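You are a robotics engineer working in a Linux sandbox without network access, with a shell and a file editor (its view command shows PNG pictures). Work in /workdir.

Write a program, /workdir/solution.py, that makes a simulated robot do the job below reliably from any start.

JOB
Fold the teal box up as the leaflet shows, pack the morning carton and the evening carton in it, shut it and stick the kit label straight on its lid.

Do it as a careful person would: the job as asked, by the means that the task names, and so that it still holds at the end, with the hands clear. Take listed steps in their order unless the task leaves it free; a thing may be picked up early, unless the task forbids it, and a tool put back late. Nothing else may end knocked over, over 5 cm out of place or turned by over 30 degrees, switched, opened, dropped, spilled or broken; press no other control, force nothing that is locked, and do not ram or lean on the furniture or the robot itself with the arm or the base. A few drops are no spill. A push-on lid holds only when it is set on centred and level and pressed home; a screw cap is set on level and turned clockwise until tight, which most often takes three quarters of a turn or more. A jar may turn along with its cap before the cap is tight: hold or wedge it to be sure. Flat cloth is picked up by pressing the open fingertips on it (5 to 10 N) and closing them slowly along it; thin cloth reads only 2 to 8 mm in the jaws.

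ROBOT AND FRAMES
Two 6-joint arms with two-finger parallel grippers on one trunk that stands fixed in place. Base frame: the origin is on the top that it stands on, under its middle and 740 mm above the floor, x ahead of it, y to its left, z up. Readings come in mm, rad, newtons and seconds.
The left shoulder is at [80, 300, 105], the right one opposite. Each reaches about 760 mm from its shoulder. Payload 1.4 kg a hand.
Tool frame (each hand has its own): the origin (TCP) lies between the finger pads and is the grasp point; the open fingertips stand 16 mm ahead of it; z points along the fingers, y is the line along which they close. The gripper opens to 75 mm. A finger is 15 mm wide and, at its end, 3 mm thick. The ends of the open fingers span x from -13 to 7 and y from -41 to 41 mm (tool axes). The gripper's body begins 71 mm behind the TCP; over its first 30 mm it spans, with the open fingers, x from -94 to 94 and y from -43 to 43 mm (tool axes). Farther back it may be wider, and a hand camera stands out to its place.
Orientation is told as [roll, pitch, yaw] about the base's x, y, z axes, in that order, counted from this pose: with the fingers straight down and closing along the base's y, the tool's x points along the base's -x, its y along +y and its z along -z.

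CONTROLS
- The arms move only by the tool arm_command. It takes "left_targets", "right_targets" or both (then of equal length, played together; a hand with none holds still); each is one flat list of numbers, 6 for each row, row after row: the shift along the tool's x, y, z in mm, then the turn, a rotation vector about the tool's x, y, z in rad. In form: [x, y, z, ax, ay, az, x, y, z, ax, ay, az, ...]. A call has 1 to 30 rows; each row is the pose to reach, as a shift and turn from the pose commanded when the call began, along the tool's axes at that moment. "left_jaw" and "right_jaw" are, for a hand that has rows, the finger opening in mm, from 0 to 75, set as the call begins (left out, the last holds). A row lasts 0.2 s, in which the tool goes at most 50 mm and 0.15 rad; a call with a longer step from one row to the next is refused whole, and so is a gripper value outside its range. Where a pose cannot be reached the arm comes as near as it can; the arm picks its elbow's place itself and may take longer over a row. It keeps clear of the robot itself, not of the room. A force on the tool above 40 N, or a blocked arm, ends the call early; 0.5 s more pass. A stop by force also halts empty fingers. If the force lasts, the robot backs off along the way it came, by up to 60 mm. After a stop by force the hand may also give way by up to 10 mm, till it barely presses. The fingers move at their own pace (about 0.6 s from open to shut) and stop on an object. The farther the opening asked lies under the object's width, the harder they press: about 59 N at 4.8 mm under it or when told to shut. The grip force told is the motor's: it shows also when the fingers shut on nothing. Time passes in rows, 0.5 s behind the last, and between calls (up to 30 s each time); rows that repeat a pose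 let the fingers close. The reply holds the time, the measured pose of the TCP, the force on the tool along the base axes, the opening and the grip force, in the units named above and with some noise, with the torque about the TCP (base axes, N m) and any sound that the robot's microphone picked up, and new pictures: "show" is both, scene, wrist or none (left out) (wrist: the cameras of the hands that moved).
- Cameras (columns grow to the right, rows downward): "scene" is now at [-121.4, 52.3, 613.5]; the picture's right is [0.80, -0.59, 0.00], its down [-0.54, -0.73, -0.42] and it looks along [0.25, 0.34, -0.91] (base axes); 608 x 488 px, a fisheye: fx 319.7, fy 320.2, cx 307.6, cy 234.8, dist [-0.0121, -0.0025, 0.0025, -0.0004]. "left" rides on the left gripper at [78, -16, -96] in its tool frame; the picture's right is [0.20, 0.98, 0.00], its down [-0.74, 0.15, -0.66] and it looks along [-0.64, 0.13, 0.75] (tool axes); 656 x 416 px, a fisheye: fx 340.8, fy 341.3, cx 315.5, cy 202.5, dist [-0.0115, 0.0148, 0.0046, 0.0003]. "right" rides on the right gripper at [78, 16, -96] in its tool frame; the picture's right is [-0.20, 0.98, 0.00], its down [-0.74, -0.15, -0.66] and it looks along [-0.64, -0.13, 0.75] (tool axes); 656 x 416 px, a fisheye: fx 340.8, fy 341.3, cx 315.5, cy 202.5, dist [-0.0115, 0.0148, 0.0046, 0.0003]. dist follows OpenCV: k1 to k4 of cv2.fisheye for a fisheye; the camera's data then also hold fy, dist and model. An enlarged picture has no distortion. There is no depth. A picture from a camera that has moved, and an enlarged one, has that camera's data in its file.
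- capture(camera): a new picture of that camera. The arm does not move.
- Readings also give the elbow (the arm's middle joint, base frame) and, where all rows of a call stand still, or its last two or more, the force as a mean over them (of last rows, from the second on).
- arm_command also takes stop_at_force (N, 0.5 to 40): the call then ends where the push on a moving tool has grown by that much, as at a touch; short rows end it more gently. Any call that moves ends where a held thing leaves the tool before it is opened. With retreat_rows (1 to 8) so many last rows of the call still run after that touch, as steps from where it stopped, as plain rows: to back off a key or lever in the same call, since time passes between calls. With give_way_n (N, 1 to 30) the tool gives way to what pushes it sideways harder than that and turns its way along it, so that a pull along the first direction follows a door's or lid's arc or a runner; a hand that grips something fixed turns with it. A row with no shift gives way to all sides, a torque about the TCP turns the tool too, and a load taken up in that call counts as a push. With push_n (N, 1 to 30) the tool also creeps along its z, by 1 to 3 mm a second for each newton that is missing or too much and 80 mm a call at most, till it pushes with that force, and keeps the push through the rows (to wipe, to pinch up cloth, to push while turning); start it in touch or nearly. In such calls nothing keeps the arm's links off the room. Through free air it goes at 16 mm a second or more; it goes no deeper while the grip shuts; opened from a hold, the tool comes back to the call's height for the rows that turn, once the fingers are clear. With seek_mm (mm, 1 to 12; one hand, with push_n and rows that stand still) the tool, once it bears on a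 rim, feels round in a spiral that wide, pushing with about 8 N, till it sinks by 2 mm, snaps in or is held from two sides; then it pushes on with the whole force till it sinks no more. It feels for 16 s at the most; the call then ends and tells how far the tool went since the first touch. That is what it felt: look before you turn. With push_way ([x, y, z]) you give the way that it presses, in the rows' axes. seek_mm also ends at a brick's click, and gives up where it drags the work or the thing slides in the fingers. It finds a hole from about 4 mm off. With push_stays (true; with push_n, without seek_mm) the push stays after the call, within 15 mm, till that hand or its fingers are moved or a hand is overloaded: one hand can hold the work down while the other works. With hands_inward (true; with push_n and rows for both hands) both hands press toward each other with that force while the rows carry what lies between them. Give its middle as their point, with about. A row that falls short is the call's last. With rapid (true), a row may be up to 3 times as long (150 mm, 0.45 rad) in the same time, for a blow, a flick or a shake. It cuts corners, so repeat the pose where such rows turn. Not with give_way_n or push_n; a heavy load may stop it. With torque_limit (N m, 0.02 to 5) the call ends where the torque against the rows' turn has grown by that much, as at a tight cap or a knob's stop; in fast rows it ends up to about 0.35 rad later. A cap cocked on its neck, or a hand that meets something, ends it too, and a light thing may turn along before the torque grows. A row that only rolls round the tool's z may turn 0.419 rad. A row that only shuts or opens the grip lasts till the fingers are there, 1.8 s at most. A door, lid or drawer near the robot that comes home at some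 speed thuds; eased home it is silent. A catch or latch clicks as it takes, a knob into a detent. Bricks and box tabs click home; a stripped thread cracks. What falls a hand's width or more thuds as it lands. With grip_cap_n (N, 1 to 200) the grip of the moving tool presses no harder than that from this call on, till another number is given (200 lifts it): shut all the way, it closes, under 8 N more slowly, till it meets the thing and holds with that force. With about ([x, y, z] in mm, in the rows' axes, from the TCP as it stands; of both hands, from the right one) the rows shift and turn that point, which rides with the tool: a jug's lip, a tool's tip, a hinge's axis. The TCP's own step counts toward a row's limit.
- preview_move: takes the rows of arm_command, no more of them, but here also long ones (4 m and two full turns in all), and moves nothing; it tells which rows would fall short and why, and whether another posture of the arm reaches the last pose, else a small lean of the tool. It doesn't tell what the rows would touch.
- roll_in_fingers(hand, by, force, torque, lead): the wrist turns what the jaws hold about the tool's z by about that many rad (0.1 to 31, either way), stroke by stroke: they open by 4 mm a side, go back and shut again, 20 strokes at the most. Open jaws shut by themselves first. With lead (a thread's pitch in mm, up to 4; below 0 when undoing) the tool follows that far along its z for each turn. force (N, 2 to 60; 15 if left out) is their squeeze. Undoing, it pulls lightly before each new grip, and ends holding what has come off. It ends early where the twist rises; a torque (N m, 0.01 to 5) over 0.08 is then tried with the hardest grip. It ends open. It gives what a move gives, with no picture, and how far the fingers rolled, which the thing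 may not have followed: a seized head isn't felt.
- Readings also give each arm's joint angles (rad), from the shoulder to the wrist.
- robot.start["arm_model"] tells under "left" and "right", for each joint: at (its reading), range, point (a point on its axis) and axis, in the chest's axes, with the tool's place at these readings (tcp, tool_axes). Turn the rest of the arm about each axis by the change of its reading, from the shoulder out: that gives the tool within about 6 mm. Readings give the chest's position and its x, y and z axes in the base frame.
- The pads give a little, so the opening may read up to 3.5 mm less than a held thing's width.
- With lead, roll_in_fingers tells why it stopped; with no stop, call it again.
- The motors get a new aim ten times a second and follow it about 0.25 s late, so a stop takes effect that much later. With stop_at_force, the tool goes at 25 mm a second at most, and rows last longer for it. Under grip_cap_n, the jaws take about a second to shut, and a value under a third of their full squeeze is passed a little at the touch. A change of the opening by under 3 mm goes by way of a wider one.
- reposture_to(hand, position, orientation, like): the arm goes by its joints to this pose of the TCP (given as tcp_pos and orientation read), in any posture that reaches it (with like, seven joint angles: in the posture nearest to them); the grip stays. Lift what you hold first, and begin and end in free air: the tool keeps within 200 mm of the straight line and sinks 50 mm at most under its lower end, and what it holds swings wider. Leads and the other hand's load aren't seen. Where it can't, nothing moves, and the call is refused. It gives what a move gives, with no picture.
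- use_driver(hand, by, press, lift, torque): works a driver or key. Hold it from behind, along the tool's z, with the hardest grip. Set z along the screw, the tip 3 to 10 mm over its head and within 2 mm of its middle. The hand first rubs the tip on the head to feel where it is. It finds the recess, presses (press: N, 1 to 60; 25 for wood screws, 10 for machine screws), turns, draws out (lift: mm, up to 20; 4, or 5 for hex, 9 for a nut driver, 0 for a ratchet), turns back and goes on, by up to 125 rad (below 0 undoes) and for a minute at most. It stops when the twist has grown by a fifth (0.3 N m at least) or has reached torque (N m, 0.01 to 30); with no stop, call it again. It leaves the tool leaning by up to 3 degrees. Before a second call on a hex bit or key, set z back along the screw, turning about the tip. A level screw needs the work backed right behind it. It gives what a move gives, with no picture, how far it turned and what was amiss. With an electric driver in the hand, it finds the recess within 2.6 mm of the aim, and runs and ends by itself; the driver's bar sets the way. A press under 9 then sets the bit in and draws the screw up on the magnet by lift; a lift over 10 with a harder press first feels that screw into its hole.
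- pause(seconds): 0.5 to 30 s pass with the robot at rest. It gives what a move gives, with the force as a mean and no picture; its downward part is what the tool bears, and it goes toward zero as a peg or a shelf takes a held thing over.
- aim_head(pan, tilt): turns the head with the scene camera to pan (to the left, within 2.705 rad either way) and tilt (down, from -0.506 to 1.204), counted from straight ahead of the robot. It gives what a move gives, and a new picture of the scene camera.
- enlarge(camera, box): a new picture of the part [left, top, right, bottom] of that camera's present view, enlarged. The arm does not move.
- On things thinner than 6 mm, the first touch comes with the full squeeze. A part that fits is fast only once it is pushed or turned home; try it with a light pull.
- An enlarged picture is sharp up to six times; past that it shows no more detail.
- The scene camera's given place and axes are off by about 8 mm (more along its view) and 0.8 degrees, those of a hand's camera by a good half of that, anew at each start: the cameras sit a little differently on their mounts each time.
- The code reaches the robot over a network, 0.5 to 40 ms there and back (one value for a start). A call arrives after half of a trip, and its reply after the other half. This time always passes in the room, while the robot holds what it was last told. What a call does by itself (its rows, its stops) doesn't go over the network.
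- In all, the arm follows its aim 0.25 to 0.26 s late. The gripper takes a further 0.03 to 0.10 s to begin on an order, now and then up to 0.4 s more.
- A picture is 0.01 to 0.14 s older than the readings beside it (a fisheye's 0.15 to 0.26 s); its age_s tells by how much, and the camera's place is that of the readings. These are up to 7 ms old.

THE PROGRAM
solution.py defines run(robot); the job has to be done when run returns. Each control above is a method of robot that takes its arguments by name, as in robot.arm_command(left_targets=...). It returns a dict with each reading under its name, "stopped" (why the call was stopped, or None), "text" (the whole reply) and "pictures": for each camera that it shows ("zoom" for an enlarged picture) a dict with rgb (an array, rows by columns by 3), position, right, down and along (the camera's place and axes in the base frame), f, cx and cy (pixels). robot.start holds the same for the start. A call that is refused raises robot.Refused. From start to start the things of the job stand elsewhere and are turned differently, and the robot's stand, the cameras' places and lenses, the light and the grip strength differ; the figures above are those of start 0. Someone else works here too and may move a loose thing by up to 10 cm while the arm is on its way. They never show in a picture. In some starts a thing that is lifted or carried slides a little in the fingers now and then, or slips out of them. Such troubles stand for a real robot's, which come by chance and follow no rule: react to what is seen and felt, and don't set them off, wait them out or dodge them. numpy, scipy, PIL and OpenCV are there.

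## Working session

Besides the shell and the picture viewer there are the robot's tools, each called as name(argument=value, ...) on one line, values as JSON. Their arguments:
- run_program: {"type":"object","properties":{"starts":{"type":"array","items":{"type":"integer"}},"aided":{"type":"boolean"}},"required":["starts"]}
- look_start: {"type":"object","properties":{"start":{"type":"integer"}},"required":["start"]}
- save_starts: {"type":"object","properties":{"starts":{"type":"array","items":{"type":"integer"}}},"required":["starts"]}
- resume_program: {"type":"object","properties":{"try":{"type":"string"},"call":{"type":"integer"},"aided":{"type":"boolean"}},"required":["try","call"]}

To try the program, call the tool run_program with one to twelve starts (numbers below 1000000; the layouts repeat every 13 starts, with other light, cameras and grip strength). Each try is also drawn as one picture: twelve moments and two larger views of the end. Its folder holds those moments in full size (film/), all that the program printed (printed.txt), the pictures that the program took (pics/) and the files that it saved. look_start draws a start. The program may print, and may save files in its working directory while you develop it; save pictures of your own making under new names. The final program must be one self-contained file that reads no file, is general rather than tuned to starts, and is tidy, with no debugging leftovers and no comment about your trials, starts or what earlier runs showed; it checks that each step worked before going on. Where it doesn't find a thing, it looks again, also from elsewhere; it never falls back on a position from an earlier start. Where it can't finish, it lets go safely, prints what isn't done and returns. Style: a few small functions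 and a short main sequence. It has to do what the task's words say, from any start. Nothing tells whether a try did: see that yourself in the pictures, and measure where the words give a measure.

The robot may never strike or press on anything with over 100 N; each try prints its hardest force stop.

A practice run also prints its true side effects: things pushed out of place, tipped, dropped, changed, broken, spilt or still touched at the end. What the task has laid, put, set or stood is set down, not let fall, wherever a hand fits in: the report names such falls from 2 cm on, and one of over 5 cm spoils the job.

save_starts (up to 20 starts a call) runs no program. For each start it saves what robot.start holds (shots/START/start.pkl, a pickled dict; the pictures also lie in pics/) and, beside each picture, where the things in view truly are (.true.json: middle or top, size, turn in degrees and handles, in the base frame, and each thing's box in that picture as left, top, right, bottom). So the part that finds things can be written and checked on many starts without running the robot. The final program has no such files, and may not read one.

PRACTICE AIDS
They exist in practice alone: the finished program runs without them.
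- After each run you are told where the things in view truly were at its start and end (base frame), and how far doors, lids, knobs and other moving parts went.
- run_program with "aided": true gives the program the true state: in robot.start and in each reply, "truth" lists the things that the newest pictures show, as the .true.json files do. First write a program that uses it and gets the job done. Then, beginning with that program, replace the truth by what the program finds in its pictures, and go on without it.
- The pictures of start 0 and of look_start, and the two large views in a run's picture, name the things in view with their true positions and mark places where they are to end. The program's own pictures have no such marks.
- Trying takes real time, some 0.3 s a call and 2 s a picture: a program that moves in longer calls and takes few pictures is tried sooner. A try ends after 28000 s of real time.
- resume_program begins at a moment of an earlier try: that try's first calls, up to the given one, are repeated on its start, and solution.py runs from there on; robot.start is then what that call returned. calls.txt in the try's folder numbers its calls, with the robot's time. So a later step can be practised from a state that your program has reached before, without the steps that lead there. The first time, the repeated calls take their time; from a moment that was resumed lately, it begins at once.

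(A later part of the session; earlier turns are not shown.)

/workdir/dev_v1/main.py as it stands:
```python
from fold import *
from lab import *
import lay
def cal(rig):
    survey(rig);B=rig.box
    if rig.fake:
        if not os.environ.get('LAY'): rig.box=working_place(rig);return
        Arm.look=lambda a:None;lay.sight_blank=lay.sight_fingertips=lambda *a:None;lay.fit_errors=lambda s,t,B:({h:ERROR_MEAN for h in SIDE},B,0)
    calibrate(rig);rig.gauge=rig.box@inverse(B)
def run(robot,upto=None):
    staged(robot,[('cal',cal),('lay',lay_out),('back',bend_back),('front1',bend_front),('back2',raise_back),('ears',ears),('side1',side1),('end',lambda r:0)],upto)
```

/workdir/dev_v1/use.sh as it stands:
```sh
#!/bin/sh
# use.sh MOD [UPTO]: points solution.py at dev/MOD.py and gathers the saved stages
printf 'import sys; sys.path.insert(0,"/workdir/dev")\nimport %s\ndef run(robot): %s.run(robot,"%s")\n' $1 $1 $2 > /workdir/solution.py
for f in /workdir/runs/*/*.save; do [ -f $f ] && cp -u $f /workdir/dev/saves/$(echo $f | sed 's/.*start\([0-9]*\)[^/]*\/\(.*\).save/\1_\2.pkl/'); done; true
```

```bash
cd /workdir/dev; cat pack.py lid.py label.py main.py
```

```text
from side import *

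# ---- The cartons ----


def approach(rig, name, plan):
    """Brings a hand before a thing as planned, and follows the thing until the hand's camera finds it where it should be."""
    for _ in range(5):
        thing = rig.things.pop(name) if name in rig.things else search(rig, [name])[name]
        arm, jaw, before, *details = plan(thing)
        rig.things[name] = thing
        arm.other.park()
        arm.travel(thing @ before, jaw=jaw)
        seen = recognise(view := arm.look(), name, rig.things.pop(name), 130)
        rig.note(f"hand sees {name} {view.score:.2f} {None if seen is None else place_of(inverse(thing) @ seen) * [1, 1, 57.3]}")  # dev
        if seen is not None:
            rig.things[name] = seen
            if length(place_of(inverse(thing) @ seen) * [1, 1, 60]) < 14:
                return arm, *details
    raise Trouble(f"the hand's camera does not find the {name}")


def carton_grasp(rig, carton, height):
    """The arm that has most room for a carton, its grasp in the carton's frame and its pose when it puts it in the box."""
    options, rims = [], rig.rims()
    flip, skew, tilt = grid((0, np.pi), (-0.25, 0, 0.25), (-0.12, 0, 0.12))

    def room(arm, poses):
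        poses = np.stack([poses, shift(z=90 - poses[:, 2, 3]) @ poses])
        return np.minimum(arm.room(poses, OPEN), gap(balls(arm.hand, joints(arm.hand, poses))[..., 1:5, :], rims) + 8).min(0).clip(max=25)

    for arm, lean, along in itertools.product(rig.arms.values(), np.arange(-0.3, 0.65, 0.15), (-15, 0, 15)):
        grasp = shift(along) @ turn("y", lean) @ aim([0, 0, 16], -Z, X)
        takes = shift(z=-12) @ turn("z", flip + skew) @ turn("x", tilt) @ grasp
        puts = rig.box @ shift(0, 5, height + 5) @ turn("z", np.array([0, np.pi])) @ grasp
        # The closing fingers set a carton straight that they meet a little askew.
        a, take = best(zip(room(arm, carton @ takes) - 25 * (abs(skew) + abs(tilt)), takes))
        b, put = best(zip(room(arm, puts), puts))
        options.append((min(a, b) - 5 * abs(lean - 0.2) - 0.2 * abs(along), arm, OPEN, shift(z=50) @ take, take, put))
    rig.note(f"grasp {best(options)[0]:.0f} {best(options)[1].hand}")  # dev
    return best(options)[1:]


def pack(rig, name, height):
    arm, take, put = approach(rig, name, lambda carton: carton_grasp(rig, carton, height))
    take, above = rig.things.pop(name) @ take, shift(z=95 - put[2, 3]) @ put
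    before = shift(*-45 * rig.box[:3, 1]) @ above
    arm.move(shift(z=45) @ take, shift(z=15) @ take, take, step=10)
    arm.pinch(40, 39, 49)
    arm.load = 45
    arm.rise(55)
    arm.travel(before)
    arm.move(above, shift(z=10) @ put, put, (put, -2 * Z), step=10)
    rig.note("put", arm)  # dev
    arm.load = 0
    arm.move(put, jaw=54, rest=3)
    arm.leave(above, before)


def is_packed(rig, name, height):
    seen = recognise(look_at(rig, rig.rims()[:, :3]), name, rig.box @ shift(0, 5, height + TOPS[name]), 45)
    return seen is not None and (np.abs(carry(inverse(rig.box) @ seen, outline(name))[:, :2]) < [82, 55]).all()
from pack import *

# ---- The lid ----


def fold_wing(arm):
    take_hold(arm.other, on_side)
    lid = panel_frames(arm.rig.folds)["lid"]

    def at(angle, shifted=0, force=0):
        way = lid[:3, :3] @ ray(X, Z, angle + 90)
        where = carry(lid, (76.6, 151, 1.5) + 38 * ray(X, Z, angle)) - 6 * way
        return arm.at(where + shifted, (52, 35, np.interp(angle, [70, 130], [0, 80])), TIP, force * way)

    fold_flap(arm, arm.hand + " wing", at, 2.1, 158)


def fold_tuck(arm):
    """Bends the tuck flap so far alone that it stays springy enough to hold the lid shut."""
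    take_hold(arm.other, on_side)
    folds, start = arm.rig.folds, arm.rig.folds.get("tuck", 0)

    def at(angle, back=0):
        flap = panel_frames({**folds, "tuck": angle})["tuck"] @ shift(0, 210, 1.5) @ turn("x", -np.pi / 2)
        return arm.at((55, 0, 28), (55, 0, 90), (0.5, 0, 16 + back), box=arm.rig.box @ flap)

    arm.travel(at(start, 50), jaw=50)
    arm.move(at(start), step=14)
    arm.pinch(30, 1, 6)
    arm.move(*[at(angle) for angle in np.linspace(start, 100, 21)])
    arm.rig.note("turned", arm)  # dev
    arm.rig.call("pause", seconds=7)
    arm.move(*[at(angle) for angle in np.linspace(100, 60, 9)])
    folds["tuck"] = 58
    arm.will_leave((at(60, 50), 14))


def on_lid(arm, x, y, above=0, force=0):
    return arm.at((x, y, LID_TOP + above), (35, 10, 0), (0.5, -1.8, 16), -force * Z)


def draw_lid(arm):
    """One open finger bends the tuck flap under and draws the lid down by it, then the other one takes the lid over."""
    folds, holder = arm.rig.folds, arm.other

    def on_rim(above, force=0):
        return holder.at((84.5, -12, 62 + above), (45, 10, 0), (3, -2, 16), -force * Z)

    def on_tuck(state, shifted=0):
        back, lid, tuck, force, pull = state
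        flap = panel_frames({"back": back, "lid": lid, "tuck": tuck})["tuck"]
        return arm.at(carry(flap, (0, 248, 0)) + shifted, (35, 30, 90), (5.8, 22.5, 16), flap[:3, :3] @ (0, pull, force))

    def over_lid(height, lean, force=0):
        return arm.at((0, -8, height), (35, lean, 90), (5.8, -22.5, 16), -force * Z)

    arm.rig.park()
    locate(arm.rig)
    holder.travel(on_rim(30), jaw=1)
    holder.move(on_rim(8), on_rim(0), on_rim(0, 12), step=6)
    holder.will_leave((on_rim(30), 1))
    start = [folds["back"], folds.get("lid", 0), folds["tuck"], 0.5, 0]
    bent = [90, start[1] + 8, 105, 2.6, 0.8]
    arm.travel(on_tuck(start, 25 * Z)[0], jaw=45)
    follow(arm, on_tuck, np.r_[np.linspace(start, bent, 8), np.linspace(bent, [90, 70, 114, 2.4, 1], 16)], 6, 10)
    arm.will_leave((over_lid(125, 20), 45))
    folds.update(back=90, lid=85, tuck=90)
    arm.move(over_lid(84, 26, 1), over_lid(63, -3, 3), over_lid(62, -3, 5), step=5)
    arm.rig.note("drawn", arm)  # dev


def shut_lid(arm):
    if arm.rig.folds.get("lid", 0) < 70:
        draw_lid(arm)
    arm.travel(on_lid(arm, 10, -35, 45), jaw=1)
    arm.move(on_lid(arm, 10, -35, 15), on_lid(arm, 10, -35, 2, 2), on_lid(arm, 10, -35, 2, 8), step=5)
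    arm.rig.call("pause", seconds=8)
    arm.rig.note("pressed", arm)  # dev
    arm.leave(on_lid(arm, 10, -35), on_lid(arm, 10, -35, 35))
    arm.rig.folds["lid"] = 90
from lid import *

# ---- The label ----

FINGER_EDGE = np.array([(6, 2, 16), (-5, 2, 16), (-17, 4, 3), (-30, 7, -11), (-50, 15, -32), (6, 7, -11), (6, 15, -32)])
LABEL_PLACE = shift(20, 0, LID_TOP)


def label_spot(azimuth):
    """Where the fingertips pinch the label, with y along the fingers."""
    return shift(np.clip(20 * azimuth, -15, 15), -28 - 5 * abs(np.sin(azimuth))) @ turn("z", azimuth)


def pinching(tilt, camera, jaw=0):
    """The hand's pose about its lower fingertip, with its camera to the right (1) or to the left (-1)."""
    return turn("x", tilt) @ aim([0, 0, 16], -Z, camera * X) @ shift(y=-camera * jaw / 2)


def scoop(azimuth, tilt, camera):
    """Poses by which the lower finger gets under the label's overhang and lifts it, and the pose that pinches it."""
    low = -2 - 15 / np.tan(tilt)
    return np.array([label_spot(azimuth) @ shift(0, y, z) @ pinching(tilt, camera, jaw)
                     for y, z, jaw in ((-28, 30, 50), (-28, low, 50), (0, low, 50), (0, 1, 50), (0, 1, 14), (0, 1, 0))])


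def laying(target, spot, tilt, camera, share=0):
    """The hand's pose with the label's far edge at its place; at share 1 the label is straight, at 0 it lies flat."""
    reach, slope = carry(inverse(spot), outline("label"))[:, 1].max(), share * (np.pi / 2 - tilt)
    return target @ spot @ shift(0, reach * (1 - np.cos(slope)), reach * np.sin(slope) + 3.5) @ pinching(tilt, camera)


def on_label(arm, x, y, above=0, force=0):
    return on_lid(arm, x + arm.side * LABEL_PLACE[0, 3], y, above + 2, force)


def feeder_gap(spheres):
    beyond = np.abs(spheres[..., :3] - (0, 38, -50)) - (60, 61, 50)
    return (length(np.maximum(beyond, 0)) + np.minimum(beyond.max(-1), 0) - spheres[..., 3]).min(-1)


def best_laying(arm, spot, camera):
    """The merit of the best way to lay the label, the label's place and the hand's tilt."""
    flip, tilt = grid((0, np.pi), np.radians(np.arange(35, 61, 5)))
    targets = arm.rig.box @ LABEL_PLACE @ turn("z", flip)
    low, high = laying(targets, spot, tilt, camera), shift(z=25) @ laying(targets, spot, tilt, camera, 1)
    presser = balls(arm.other.hand, joints(arm.other.hand, on_label(arm.other, 12, 0)[0]))
    room = np.min([arm.room(low), arm.room(high), gap(balls(arm.hand, joints(arm.hand, low))[:, 1:], presser[1:])], 0)
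    return best(zip(np.minimum(room, 15) + 20 * tilt, targets, tilt))


def label_grasp(rig, label):
    options, tilts = [], np.radians(np.arange(30, 76, 5))
    for arm, azimuth, camera in itertools.product(rig.arms.values(), np.radians(np.arange(-90, 91, 10)), (1, -1)):
        poses = scoop(azimuth, tilts, camera)
        own = balls(arm.hand, joints(arm.hand, label @ poses))[..., 1:, :]
        room = np.minimum(arm.room(label @ poses), feeder_gap(as_balls(carry(inverse(label), own[..., :3]), own[..., 3:]))).min(0)
        finger = as_balls(carry(poses[2][:, None], (FINGER_EDGE + 25 * Y) * [1, camera, 1]))
        merit, poses = best(zip(2 * np.minimum(room, 6) + 4 * np.minimum(feeder_gap(finger), 2) + 20 * tilts, poses.swapaxes(0, 1)))
        options.append((merit + best_laying(arm, label_spot(azimuth), camera)[0], arm, 50, poses[0], poses, label_spot(azimuth), camera))
    rig.note(f"grasp {best(options)[0]:.0f} {best(options)[1].hand} {place_of(best(options)[5]) * [1, 1, 57.3]} {np.degrees(np.arccos(-best(options)[3][2, 2])):.0f}")  # dev
    return best(options)[1:]


def take_label(rig):
    arm, poses, spot, camera = approach(rig, "label", lambda label: label_grasp(rig, label))
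    label = rig.things["label"]
    arm.move(*label @ poses[:4], step=6)
    rig.note("scooped", arm)  # dev
    arm.move(label @ poses[4], jaw=14, step=7, rest=1)
    arm.move(label @ poses[5], jaw=0, rest=3)
    arm.leave(label @ shift(0, 22, 65) @ poses[5], step=4)
    arm.load = 45
    return arm, spot, camera


def find_label(rig, guess):
    seen = recognise(view := look_at(rig, carry(guess, outline("label")), 25), "label", guess, 25, range(-40, 41, 8), 0.4)
    rig.note(f"label {view.score:.2f} {None if seen is None else place_of(inverse(guess) @ seen) * [1, 1, 57.3]}")  # dev
    rig.check(seen is not None, "the label is lost")
    return seen


def lay_label(arm, spot, camera):
    """Lays the label down from its far edge on; the other hand pins it while the fingers draw out."""
    rig, presser = arm.rig, arm.other
    _, target, tilt = best_laying(arm, spot, camera)
    arm.travel(shift(z=25) @ laying(target, spot, tilt, camera, 1))
    fingers = arm.pose @ inverse(pinching(np.pi / 2, camera))
    spot = inverse(find_label(rig, fingers @ inverse(spot))) @ fingers
    arm.move(*[shift(z=z) @ laying(target, spot, tilt, camera, 1) for z in (20, 8)], step=6)
    arm.move(*[laying(target, spot, tilt, camera, share) for share in np.linspace(1, 0, 9)], step=4)
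    presser.travel(on_label(presser, 12, 0, 30), jaw=1)
    presser.move(on_label(presser, 12, 0, 6), on_label(presser, 12, 0), on_label(presser, 12, 0, 0, 7), step=6)
    rig.note("pinned", arm, presser)  # dev
    out = [target @ spot @ shift(0, y, z) @ pinching(tilt, camera, 12) for y, z in ((0, 4.5), (-35, 5.5), (-45, 32))]
    arm.load = 0
    arm.move(out[0], jaw=12, rest=2)
    arm.leave(*out[1:], step=3)
    return target


def smooth_label(arm):
    arm.travel(on_label(arm, 14, 0, 30), jaw=1)
    for x in (12, 24):
        arm.leave(on_label(arm, x, 0, 5), *[on_label(arm, x, y, 0, 4) for y in (0, 37, -37)], on_label(arm, x, -37, 5), step=10)
    arm.rise(30)
from label import *

# ---- The job ----


def list_holds(rig):
    """The ways to hold the box, as arm and grip, each with a function that tells how good places of the box are for it."""
    return {(arm, grip): judge(rig, hand, lambda stand_in: take_hold(stand_in, grip)) for hand, arm in rig.arms.items()
            for grip in [on_front] + [on_side] * int(rig.folds.get(hand + " outer", 0) > 80)}


def slide(arm, grip, goal):
    take_hold(arm, grip)
    arm.move(grip(arm, lifted=2))
    arm.rig.box = goal
    arm.move(grip(arm, lifted=2), grip(arm, force=8), step=12)
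    arm.rig.note(f"slid {place_of(goal) * [1, 1, 57.3]}", arm)  # dev
    locate(arm.rig)


def move_box(rig, holds, goal, worker):
    """Slides the box to a goal, by preference not with the working hand; if need be the grip is changed on the way."""
    def liking(first, last):
        room = min(holds[first](rig.box), holds[last](goal), 6)
        return room + 3 * (first == last) + (first[0].grip is first[1]) + (last[0].hand != worker) + (last[1] is on_side) / 2

    first, last = max(itertools.product(holds, holds), key=lambda pair: liking(*pair))
    if first != last:
        slide(*first, best_place(rig, all_of(holds[first], holds[last]), goal)[1])
    slide(*last, goal)


def perform(rig, step, hands, panels):
    """Takes a step with the hand that has most room for it, if need be with the box at a better place."""
    merits = {hand: judge(rig, hand, step) for hand in hands}
    score, hand = best((merit(rig.box), hand) for hand, merit in merits.items())
    rig.note(f">> {step.__name__} {hand} {score:.0f}")  # dev
    if score < 8 and rig.folds.get("front"):
        holds = list_holds(rig)
        better, goal, other = best((*best_place(rig, all_of(merit, any_of(*holds.values())), rig.box), hand) for hand, merit in merits.items())
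        rig.note(f"better {other} {better:.0f} {place_of(goal) * [1, 1, 57.3]}")  # dev
        if better > score + 3:
            hand = other
            move_box(rig, holds, goal, hand)
    step(rig.arms[hand])
    for arm in (rig.arms[hand], rig.arms[hand].other):
        if not arm.grip:
            arm.park()
    locate(rig, panels)
    rig.save(rig.stage)  # dev


def fold(rig, panel, least, step):
    """Folds a panel unless it stands at an angle already, and once more if it springs back too far."""
    for slack in (0, 4):
        if rig.folds.get(panel, 0) < least - slack:
            perform(rig, step, [hand for hand in SIDE if hand in panel] or SIDE, [panel])
    rig.check(rig.folds[panel] > least - 12, f"the {panel} panel springs back")


def get_bearings(rig):
    survey(rig)
    calibrate(rig)
    survey(rig)
    locate(rig)


def fold_walls(rig):
    if not rig.folds.get("back"):
        lay_out(rig, all_of(*(any_of(*(judge(rig, hand, step, 35) for hand in SIDE)) for step in (bend_back, bend_front, grip_front))))
        rig.save(rig.stage)  # dev
    fold(rig, "back", 35, bend_back)
    fold(rig, "front", 35, bend_front)
    fold(rig, "back", 68, raise_back)


def first_hand(rig):
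    """The hand on whose side the box had better be closed first."""
    def worst(hand, other):
        return min(best_place(rig, judge(rig, *task), rig.box)[0]
                   for task in ((hand, raise_side), (hand, close_first_side), (other, close_second_side)))

    return max(itertools.permutations(SIDE), key=lambda hands: worst(*hands))


def fold_ears(rig, hand):
    fold(rig, hand + " front ear", 78, fold_front_ear)
    fold(rig, hand + " back ear", 78, fold_back_ear)


def fold_side(rig, hand, close):
    if rig.folds.get(hand + " outer", 0) < 30:
        fold_ears(rig, hand)
        fold(rig, hand + " outer", 36, raise_side)
    perform(rig, close, [hand], [hand + " outer"])
    rig.check(rig.folds[hand + " outer"] > 75, f"the {hand} side springs open")


def pack_carton(rig, name, height):
    rig.park()
    if name in rig.things or not is_packed(rig, name, height):
        pack(rig, name, height)
        rig.park()
        rig.check(is_packed(rig, name, height), f"the {name} carton is not in the box")


def shut_box(rig):
    if rig.folds.get("lid", 0) < 40:
        for hand in SIDE:
            fold(rig, hand + " wing", 86, fold_wing)
        fold(rig, "tuck", 45, fold_tuck)
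    perform(rig, shut_lid, SIDE, ["lid"])
    rig.check(rig.folds["back"] + rig.folds["lid"] > 172, "the lid springs open")


def stick_label(rig):
    arm, spot, camera = take_label(rig)
    locate(rig)
    target = lay_label(arm, spot, camera)
    smooth_label(arm)
    rig.park()
    find_label(rig, target)


def let_go(rig):
    """Gets both hands clear, whatever has just stopped them."""
    for _ in range(4):
        try:
            for arm in rig.arms.values():
                arm.load = 0
            return rig.park()
        except Trouble as trouble:
            rig.note(f"while letting go: {trouble}")  # dev
            continue


def persist(rig, stage, *arguments, panels=(), tries=4):
    """Does a stage of the job; after a mishap it lets go, looks at the box and at these panels and takes the stage up again."""
    if rig.skip(stage, arguments): return  # dev
    for tried in range(tries):
        try:
            if tried and rig.borders is not None:
                locate(rig, panels)
            return stage(rig, *arguments)
        except Trouble as trouble:
            rig.failed(trouble)  # dev
            let_go(rig)
            if tried == tries - 1:
                raise


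def run(robot):
    rig = Rig(robot)
    persist(rig, get_bearings)
    persist(rig, fold_walls, panels=["base", "back", "front"], tries=6)
    first, second = first_hand(rig)
    first, second = rig.__dict__.setdefault("order", (first, second))  # dev
    persist(rig, fold_ears, second, panels=[f"{second} {wall} ear" for wall in ("front", "back")])
    for hand, close in ((first, close_first_side), (second, close_second_side)):
        persist(rig, fold_side, hand, close, panels=side_panels(hand) + [f"{hand} {wall} ear" for wall in ("front", "back")], tries=6)
    persist(rig, pack_carton, "morning", CARD)
    persist(rig, pack_carton, "evening", CARD + TOPS["morning"])
    persist(rig, shut_box, panels=["lid", "tuck", "left wing", "right wing"])
    persist(rig, stick_label)
```

```bash
cd /workdir/dev; cat lab.py fake.py use.sh fk.sh build.py q1.py why.py ed.py show.py calls.py; cat ../solution.py
```

```text
"""development helpers"""
import pickle, os, re, glob, time, json, numpy as np
import whole
from whole import *
from rig0 import Rec
np.set_printoptions(precision=1,suppress=True,linewidth=200)
LONG={'front wall':'front','back wall':'back','tuck flap':'tuck','outer wall':'outer','wall top':'top','inner wall':'inner','lid wing':'wing'}
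def pname(n):
    n=n.replace('teal box ','')
    for a,b in LONG.items(): n=n.replace(a,b)
    return n
def short(n): return n if n in ('lid','tuck') else n[0].upper() if ' ' not in n else n[0]+''.join(w[0] for w in n.split()[1:]).upper()
def angles(r): return {pname(t['name']):t['now'] for t in r.get('truth',[]) if 'now' in t and t['name'].startswith('teal')}
def thing(r,name='teal box'): return ([t for t in r.get('truth',[]) if t['name']==name]+[None])[0]
def tplace(t): return place(*t['centre'][:2],np.radians(t['yaw']))
def fl(F): return ' '.join(f'{short(k)}{v:.0f}' for k,v in sorted(F.items()) if abs(v)>1.5 and not(abs(v-89.5)<2.2 and k[-3:] in('ear','ter','ner','top')))
def tline(r):
    b=thing(r)
    return (f"box{[int(v) for v in b['centre']]}{b['yaw']:.0f}/{b['tilt']} ".replace(', ',',') if b else '')+fl(angles(r))
def fmt(v): return '('+' '.join(f'{x:.1f}' for x in v)+')'
NO=lambda:int(re.search(r'start(\d+)',os.getcwd()).group(1))
def truths(no):
    T={t['name']:t for t in json.load(open(f'/workdir/shots/{no%13}/pics/000_scene.true.json'))['things']}
    lab=tplace(T['kit label']) if 'kit label' in T else place(185,-477,-np.pi/2)
    return tplace(T['teal box']),{'label':lab@shift(z=75),**{n:tplace(T[n+' carton'])@shift(z=17) for n in ('morning','evening')}}
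class Stop(Exception): pass
class Lab(Rig):
    fake=False;upto='';troubles=0;most=2;limit=9e9
    def __init__(s,robot):
        super().__init__(robot if s.fake else Rec(robot)); s.out=open('out.txt','w');s.stage=0;s.true={};s.gauge=SAME;s.t0=time.time();Lab.one=s
        if s.fake: robot.rig=s
        if robot.start['clock']>0.5:
            d=pickle.load(open(min(glob.glob(f'/workdir/dev/saves/{NO()}_*.pkl'),key=lambda f:abs(float(f.split('_')[-1][:-4])-robot.start['clock'])),'rb'));s.robot.n=d.pop('n')
            for h,a in d.pop('arms').items(): s.arms[h].__dict__.update(a);s.arms[h].hear(robot.start)
            s.__dict__.update(d);s.skipping=True;s.troubles=0
    def skip(s,stage,args):
        name=stage.__name__+''.join('_'+a for a in args if isinstance(a,str))
        if getattr(s,'skipping',0) and name!=s.stage: return True
        s.skipping=False;s.stage=name;s.save(name)
        if s.upto and name.startswith(s.upto): raise Stop
    def failed(s,e):
        import traceback;print('TROUBLE',str(e)[:230],[t.name for t in traceback.extract_tb(e.__traceback__)[2:] if t.name not in('perform','fold','check','play','take_up')],file=s.out,flush=True);s.note('then',*s.arms.values());s.troubles+=1
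        if s.fake: print('TROUBLE',e)
        if s.troubles>s.most:
            if not s.fake: s.robot.capture(camera='scene');look_at(s,s.rims()[:,:3])
            raise Stop
    def note(rig,tag,*arms,point=TIP,box=False):
        o=''
        if rig.fake: rig.robot.report(tag)
        for a in arms:
            I=inverse(rig.box);w=a.where(point)
            o+=f'{a.hand[0]}:{fmt(w)} e{fmt(w-a.where(point,a.goal))} F{fmt(a.mirror*(I[:3,:3]@a.felt))} w{a.width:.1f} '
        if box:
            B,F,q,P=rig.fitted;T=rig.robot.angles;o+=f'q{q:.2f} B{fmt(place_of(B)*[1,1,57.3])} '
            if rig.robot.box: o+=f'err{fmt(place_of(inverse(rig.gauge@tplace(rig.robot.box))@B)*[1,1,57.3])} '
            o+=' '.join(f'{short(k)}{F[k]:.0f}'+(f'/{T[k]:.0f}' if k in T else '') for k in P)
        print(f'[{rig.robot.n}]',tag,o,tline(rig.state) if arms else '',*rig.robot.__dict__.pop('heard',[]),file=rig.out,flush=True)
    def save(s,name):
        if s.fake or s.robot.n in (0,getattr(s,'saved',0)) and name==getattr(s,'savedname',name): return
        if s.gauge is SAME and s.robot.box and s.borders is not None: s.gauge=s.box@inverse(tplace(s.robot.box));print('gauge',fmt(place_of(s.gauge)*[1,1,57.3]),file=s.out)
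        s.call('pause',seconds=.5);s.saved,s.savedname=s.robot.n,name
        d={k:v for k,v in s.__dict__.items() if k not in ('robot','state','arms','out','t0')};d['n']=s.robot.n
        d['scene']=View(s.scene.lens,s.scene_error)
        d['arms']={h:{k:v for k,v in a.__dict__.items() if k!='rig'} for h,a in s.arms.items()}
        pickle.dump(d,open(f'{s.state["clock"]:.1f}.save','wb'));print(f'=== call {s.robot.n} t={s.state["clock"]:.0f} real={time.time()-s.t0:.0f} {name}',file=s.out,flush=True)
        if time.time()-s.t0>s.limit: raise Stop
def run(robot,upto='',most=2,limit=9e9):
    whole.Rig=Lab;Lab.upto,Lab.most,Lab.limit=upto,most,limit
    try: whole.run(robot);print('END',file=Lab.one.out,flush=True)
    except Stop: pass
    except Exception:
        import traceback;traceback.print_exc(file=Lab.one.out);Lab.one.out.flush()
        if Lab.fake: raise
def zoom(arm,point,half=45):
    v=View(pickle.load(open(f'/workdir/shots/{NO()%13}/start.pkl','rb'))['pictures'][arm.hand]);u=v.pixels(arm.mirror[[1,0,2]]*point,mount(arm.hand)@from_row(arm.errors[16:]))
    arm.rig.robot.enlarge(camera=arm.hand,box=np.r_[u-half,u+half].astype(int).tolist())
def trial(f):
    def run(robot,*a):
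        rig=Lab(robot)
        try: f(rig)
        except Exception:
            import traceback;traceback.print_exc(file=rig.out);rig.out.flush()
    return run
"""kinematic stand-in for the robot: python3 fake.py MOD STARTS [FROM] ; reports limits, steps and near misses per note()"""
import sys,os,pickle,importlib,numpy as np
from geo import *
import whole,lab
os.environ['FAKE']='1'
FIX=[('table',np.eye(4),blk((-300,900),(-900,900),(-50,0))),('pole',np.eye(4),cyl((10,0,30),(-160,0,600),22)),('polefoot',np.eye(4),cyl((0,0,0),(0,0,40),50))]+[(n,shift(60,y),cyl((0,0,0),(0,0,100),42)) for n,y in (('footL',300),('footR',-300))]
SHAPE={'label':blk((-60,60),(-19,99),(-75,0)),'morning':blk((-46,46),(-22,22),(-17,0)),'evening':blk((-46,46),(-22,22),(-17,0))}
D=Dist(FIX+[(n,np.eye(4),v) for n,v in SHAPE.items()])
BOX=int(os.environ.get('BOX',0));DRAW=os.environ.get('DRAW','').split(',');IMS=[]
class Refused(Exception): pass
class Fake:
    Refused=Refused
    def __init__(s,no):
        s.start=pickle.load(open(f'/workdir/shots/{no%13}/start.pkl','rb'));s.st=dict(s.start);s.T={h:rpy_pose(s.st[h+'_tcp_pos'],s.st[h+'_orientation']) for h in SIDE};s.n=0;s.t=0;s.bad={};s.no=no
    def flag(s,k,v): s.bad[k]=min(v,s.bad.get(k,99))
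    def pieces(s): return [arm_pieces(h,joints(h,s.T[h]),s.st[h+'_gripper_width']) for h in SIDE]
    def report(s,tag):
        if s.bad: print(f'{s.no} [{s.n}] {tag}:',', '.join(f'{k} {v:.2g}' for k,v in sorted(s.bad.items(),key=lambda x:x[1])[:7]))
        s.bad={}
        if any(d and tag.startswith(d) for d in DRAW):
            B=s.rig.box;ps=s.true()[0]+s.true()[1]+box_pieces(B,s.rig.folds)+s.things()+FIX[1:]
            for e in ((60,-330,420),(0,420,330)):
                im=draw(ps,eye(carry(B,e),carry(B,[0,0,60])),f=520)[0];cv2.putText(im,tag,(4,14),0,.5,(200,0,0));IMS.append(im)
    def things(s): return [(n,T,SHAPE[n]) for n,T in s.rig.things.items() if n in SHAPE]
    def true(s,Q=None): return [arm_pieces(h,joints(h,(Q or {}).get(h,a.goal)),s.st[h+'_gripper_width']) for h,a in s.rig.arms.items()]
    def set(s,h,T):
        s.T[h]=T;s.st=dict(s.st);T=forward(h,s.rig.arms[h].wanted);s.st[h+'_tcp_pos']=T[:3,3];s.st[h+'_orientation']=pose_rpy(T)
    def reposture_to(s,hand,position,orientation):
        s.n+=1;s.t+=1.3;s.set(hand,rpy_pose(position,orientation));return s.st
    def watch(s,paths):
        for i in range(0,max(map(len,paths.values())),1+FAST):
            Q={a.hand:p[min(i,len(p)-1)][0] for a,p in paths.items()};P=s.true(Q)
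            for d,a,b in D.near(*P,5)[:1]: s.flag('ARMS '+a[:3]+'/'+b[:3],d)
            for h,p in zip(SIDE,P):
                if h not in Q: continue
                q=s.rig.arms[h].joints(Q[h]);m=np.minimum(q-LOW,HIGH-q)
                if m.min()<.02: s.flag(f"LIMIT {h} J{1+m.argmin()}",m.min())
                for d,a,b in D.near(p[3:],FIX+s.things()+p[:1],4):
                    if not (b=='table' and a[1]=='f' and a[3] in '01'): s.flag(a[:4]+'/'+b,d)
                if BOX:
                    for d,a,b in D.near(p[3:],box_pieces(s.rig.box,s.rig.folds),2):
                        if not (a[1]=='f' and a[3]=='0' and BOX==1): s.flag(a[:3]+'/'+b,d)
    def arm_command(s,**k):
        s.n+=1;n=max(len(k.get(h+'_targets',[])) for h in SIDE)//6
        for h in SIDE:
            if h+'_jaw' in k: s.st[h+'_gripper_width']=k[h+'_jaw']
            if h+'_targets' in k:
                P=[s.T[h]@from_row(r) for r in np.reshape(k[h+'_targets'],(-1,6))]
                for a,b in zip([s.T[h]]+P,P):
                    r=to_row(inverse(a)@b)
                    if np.linalg.norm(r[:3])>50 or np.linalg.norm(r[3:])>.15: s.flag('STEP '+h,-np.linalg.norm(r[3:]))
                s.set(h,P[-1])
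        s.t+=.2*n+.5;return s.st
    def pause(s,seconds): s.n+=1;s.t+=seconds;return s.st
    def aim_head(s,**k): s.n+=1;return s.st
    def capture(s,**k): s.n+=1;return s.st
    def enlarge(s,**k): s.n+=1;return dict(s.st,pictures={'zoom':s.start['pictures']['scene']})
FAST=1
EDGE=[350,305,320,320,405,315,405,300,315,322,367,405,320]
def setup(rig,no):
    rig.box,rig.things=lab.truths(no);rig.borders=0*whole.LANES+EDGE[no]
    if no in (4,6,11):
        L=whole.LANES;c,x,k={4:(-7,406,-.05),6:(-100,410,-.035),11:(-292,360,.23)}[no];rig.borders=np.where(abs(L-c)>208,616,x+k*(L-c));rig.walls=[(x+135,y,140,265,.45) for x,y in zip(rig.borders[::4],L[::4]) if x<480]
if __name__=='__main__':
    W=whole;lab.Lab.fake=True;play=W.Rig.play;check=W.Rig.check
    def played(r,paths,*a,**k): play(r,paths,*a,**k);r.robot.watch(paths)
    lab.Lab.play=played;lab.Lab.check=lambda r,g,c:check(r,g or any(w in c for w in('grasp missed','click','slipped','blocked')),c)
    V=type('V',(),{'score':1});W.get_bearings.__code__=(lambda rig:survey(rig)).__code__
    W.survey=lambda rig:(setup(rig,rig.robot.no),rig.park());W.locate=lambda *a:None;W.Arm.look=lambda a:V;W.look_at=lambda *a:V;W.recognise=lambda v,n,g,*a:g
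    if not os.environ.get('LAY'):
        def lay(rig,merit): s,rig.box=W.best_place(rig,merit,rig.box if rig.walls else place(np.median(rig.borders)-110,rig.box[1,3]/2,-np.pi/2));rig.note(f'goal {s:.0f} {place_of(rig.box)*[1,1,57.3]}')
        W.lay_out=lay
    for no in (range(13) if sys.argv[1]=='all' else map(int,sys.argv[1].split(','))):
        os.makedirs(f'/tmp/fake_start{no}',exist_ok=True);os.chdir(f'/tmp/fake_start{no}')
        f=Fake(no);lab.run(f,*sys.argv[2:3],most=0)
        f.report('end');print(no,'calls',f.n,'time',round(f.t),'box',place_of(f.rig.box))
    if IMS:
        from mont import mont;mont(IMS,4,400)
#!/bin/sh
# use.sh UPTO MOST_TROUBLES REAL_LIMIT: builds, points solution.py at the lab and gathers the saved stages
cd /workdir/dev; python3 build.py
printf 'import sys; sys.path.insert(0,"/workdir/dev")\nimport %s as m\ndef run(robot): m.run(robot,"%s",%s,%s)\n' ${MOD:-lab} "$1" ${2:-2} ${3:-9e9} > /workdir/solution.py
for f in /workdir/runs/0[6-9]*/*.save /workdir/runs/[1-9]*/*.save; do [ -f $f ] && cp -u $f /workdir/dev/saves/$(echo $f | sed 's/.*start\([0-9]*\)[^/]*\/\(.*\).save/\1_\2.pkl/'); done; true
#!/bin/sh
cd /workdir/dev; python3 build.py; export OMP_NUM_THREADS=1
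python3 fake.py $1 $3 > /tmp/a.txt 2>&1 & python3 fake.py $2 $3 > /tmp/b.txt 2>&1; wait; cat /tmp/a.txt /tmp/b.txt | cut -c1-170
for n in $(echo $1,$2 | tr , ' '); do echo -n "$n: "; grep -E '>>|better|goal|grasp|tight' /tmp/fake_start$n/out.txt | awk '{if($2==">>"){if(p!="")printf "%s; ",p; n=$3; p=($5<6)?n" "$4" "$5:""} else if($2=="better"){p=($4<6)?n" "$3" "$4:""} else if($2=="tight") printf "tight%s@%s; ",$4,$1; else if($3<8||($2=="grasp"&&NF>5&&$3<55)) printf "%s %s; ",$2,$3} END{print p}'; done
"""build.py: joins the modules into dev/whole.py (with dev lines) and dev/final.py (without)"""
import re
MODS='kin box see cal rig find plan lay fold side pack lid label main'.split()
def build(dev):
    tops,parts=[],[]
    for m in MODS:
        L=[]
        for l in open(f'/workdir/dev/{m}.py').read().split('\n'):
            if re.match(r'from \w+ import \*',l) or (l.endswith('# dev') and not dev): continue
            if re.match(r'(import|from) ',l): tops.append(l.replace('  # top',''))
            else: L.append(l)
        parts.append('\n'.join(L).strip('\n'))
    key=lambda l:(l.startswith('from'),l)
    std=sorted((l for l in set(tops) if not re.search('cv2|numpy|scipy',l)),key=key);ext=sorted(set(tops)-set(std),key=key)
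    head='"""Folds the teal box up, packs the two cartons in it, shuts it and sticks the kit label on its lid."""\n'
    s=head+'\n'.join(std)+'\n\n'+'\n'.join(ext)+'\n\n'+'\n\n\n'.join(parts)+'\n'
    return re.sub(r'\n\n\n+(?=    )','\n\n',s)
open('/workdir/dev/whole.py','w').write(build(True));open('/workdir/dev/final.py','w').write(build(False))
from lab import *
@trial
def run(rig):
    arm=rig.arms['left'];hold(arm.other,(0,-10),13,(35,0,90))
    point, outward = (CORNER[0], -22.5, CORNER[2]), ray(Y, X, 19)
    def at(height, behind=0, force=0, lift=0):
        angle = np.degrees(height / 115)
        push = lift * ray(Y, Z, angle + 90) - force * ray(outward, Z, angle)
        return arm.at((95, 82, 0) + 115 * ray(Y, Z, angle) + behind * outward, (30, 0, 69), point, push)
    def say(tag):
        A=angles(rig.state);F={'back':A['back'],'lid':A['lid'],'right wing':A['left wing']}
        p=inverse(panel_frames(F)['right wing'])
        rig.note(f"{tag} on{fmt(carry(p,arm.where(point)))} B{A['back']:.1f} L{A['lid']:.1f}",arm,point=point)
    for groups in ([[1,2,3,4,5],[7,10],[13,16],[19,25],[31],[37],[43],[49],[55]],[[3,6,10,15],[22,30],[40,50]]):
        arm.travel(at(40,16),jaw=45)
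        arm.move(*[at(height, 10) for height in (20, 10, 5, 2)], at(0, 9, 0, -2), at(0, 4, 1.5, -1.5), at(0, 0, 3.5, -1),
             at(0, 0, 5.5, -1), at(0, 0, 5.5, -0.5), at(0, 0, 5.5));say('bite')
        for g in groups:
            arm.move(*[at(h,0,5.5,min(1.2,h/20)) for h in g]);say(g[-1])
            if arm.where(point)[1]<172: break
            if g[-1] in (16,31,43): zoom(arm,point,30)
        arm.leave(at(g[-1]*.6,5),at(60,20))
"""why.py LAYOUT steps [x,y,yaw ...]: what limits the steps at these places, or at their best places"""
import sys,inspect
from lab import *
import fake
class R: start=pickle.load(open('/workdir/shots/10/start.pkl','rb'))
EARS={f'{s} {w} ear':88 for s in SIDE for w in ('front','back')}
def sh(h): return {f'{h} {p}':90 for p in ('outer','top','inner')}
def STEPS(h):
    o='left' if h=='right' else 'right';T={'front':85,'back':85,**EARS,**sh(h),**sh(o)};W={**T,'left wing':88,'right wing':88};E={'back':67,'front':64,**EARS};S={'back':85,'front':85,**EARS,**sh(o)}
    return {'back':(bend_back,{}),'front':(bend_front,{'back':42}),'grip':(grip_front,{'back':42,'front':50}),'back2':(raise_back,{'back':42,'front':54}),
    'fear':(fold_front_ear,{'back':75,'front':64}),'bear':(fold_back_ear,{'back':70,'front':64}),'raise':(raise_side,E),'side1':(close_first_side,{**E,h+' outer':48}),
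    'raise2':(raise_side,S),'side2':(close_second_side,{**S,h+' outer':48}),'wing':(fold_wing,T),'tuck':(fold_tuck,W),'shut':(shut_lid,{**W,'tuck':57})}
_play=Rehearsal.play
def play(self,paths,jaw=None,cap=200):
    n=len(self.moments);_play(self,paths,jaw,cap)
    fr=[f for f in inspect.stack(0) if f.function not in ('play','move','travel','leave','rise','release','park','pinch','follow')][0]
    src=open(fr.filename).read().split('\n');d=max(i for i in range(fr.lineno) if src[i].startswith('def '))
    self.__dict__.setdefault('tags',[]).extend([f'{fr.function}+{fr.lineno-d-1}']*(len(self.moments)-n))
Rehearsal.play=play
def why(rig,r,B,k=3):
    bad={}
    for m,tag in zip(r.moments,r.tags):
        bs=[]
        for h,(T,push,jaw) in m.items():
            q=joints(h,B@T);qq=rig.arms[h].joints(B@T);led=qq+give(h,qq,B[:3,:3]@push);j=np.minimum(qq-LOW,HIGH-qq).argmin();b=balls(h,q)
            tips=np.vstack([b[:10],as_balls(carry(B@T,[(0,s*jaw/2,16) for s in (1,-1)]))]);O=rig.obstacles();g=[post_gap(tips,o[None]) for o in O]
            for key,v in [(f'J{j+1}{"-+"[int(qq[j]>(LOW+HIGH)[j]/2)]}',leeway(qq)),('led',leeway(led)+12),('pole' if gap(b[:10],BODY[4:])==body_gap(b) else 'body',min(body_gap(balls(h,qq)),body_gap(balls(h,led)))),('table',(b[1:10,2]-b[1:10,3]).min()+8),(f'thing{O[np.argmin(g),3]:.0f}',min(g)),('parked',gap(b[:10],balls(rig.arms[h].other.hand,PARKED)[14:]))]:
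                if v<bad.get(h[0]+key,(999,))[0]: bad[h[0]+key]=v,tag
            bs.append(balls(h,np.stack([q,led]))[:,:13])
        if len(bs)==2 and (v:=gap(*bs).min())<bad.get('arms',(999,))[0]: bad['arms']=v,tag
    c=crowding(rig,B,8)
    return (f'c{c:.0f} ' if c else '')+'; '.join(f'{n} {v:.0f} {t}' for n,(v,t) in sorted(bad.items(),key=lambda x:x[1])[:k] if v<10)
if __name__=='__main__':
  for no in map(int,sys.argv[1].split(',')):
    rig=Rig(R);fake.setup(rig,no)
    for n in STEPS('left') if sys.argv[2]=='all' else sys.argv[2].split(','):
        for h in SIDE:
            f,rig.folds=STEPS(h)[n];r=Rehearsal(rig,h,f)
            for p in sys.argv[3:]:
                x,y,a=eval(p);print(no,n,h[0],p,why(rig,r,place(x,y,np.radians(a))))
            if not sys.argv[3:]:
                s,B=best_place(rig,judge(rig,h,f),place(220,rig.box[1,3]/2,-1.57))
                if s<7: print(no,n,h[0],f'{s:.0f}',np.round(place_of(B)*[1,1,57.3]).astype(int),why(rig,r,B),flush=True)
def sub(f,a,b):
    s=open(f).read(); assert s.count(a)==1,(f,a[:60],s.count(a)); open(f,'w').write(s.replace(a,b))
def fun(f,name,new):
    """replaces a top-level function"""
    import re
    s=open(f).read(); m=re.search(rf'^def {name}\(.*?(?=^\S|\Z)(?<=\n)',s,re.S|re.M); assert m,(f,name)
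    end=m.end()==len(s)
    open(f,'w').write((s[:m.start()]+(new.strip('\n')+'\n\n\n' if new.strip() else '')+s[m.end():]).rstrip('\n')+'\n')
"""show.py RUN COLS WIDTH calls... : pictures of these calls from the run's log -> pics/m.png"""
from ana import *
L=load(sys.argv[1]);ims=[]
for a in sys.argv[4:] or [n for n in L if L[n]['name'] in ('enlarge','capture')]:
    n=int(a);im=lp(L[n])['rgb'].copy();w=int(sys.argv[3]);im=cv2.resize(im,(w,im.shape[0]*w//im.shape[1]),interpolation=cv2.INTER_AREA);cv2.putText(im,str(n),(3,14),0,.5,(255,255,0));ims.append(im)
mont(ims,int(sys.argv[2]),int(sys.argv[3]))
"""calls.py RUN A B: truth and forces per call"""
from ana import *
from lab import tline
L=load(sys.argv[1])
for n in range(int(sys.argv[2]),int(sys.argv[3])+1):
    r=L[n]
    if 'left_force' in r: print(n,r['name'],r['clock'],*[f"{h[0]}:{np.round(r[h+'_tcp_pos'])} F{r[h+'_force']} w{r[h+'_gripper_width']}" for h in SIDE],tline(r),r['stopped'] or '')
import sys; sys.path.insert(0,"/workdir/dev")
import q1 as m
def run(robot): m.run(robot,"",2,9e9)
```

```bash
cd /workdir/dev; sh use.sh "" 1 1300; cat ../solution.py; nproc; free -g | head -2
```

```text
import sys; sys.path.insert(0,"/workdir/dev")
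import lab as m
def run(robot): m.run(robot,"",1,1300)
2
               total        used        free      shared  buff/cache   available
Mem:               3           0           3           0           0           3
```

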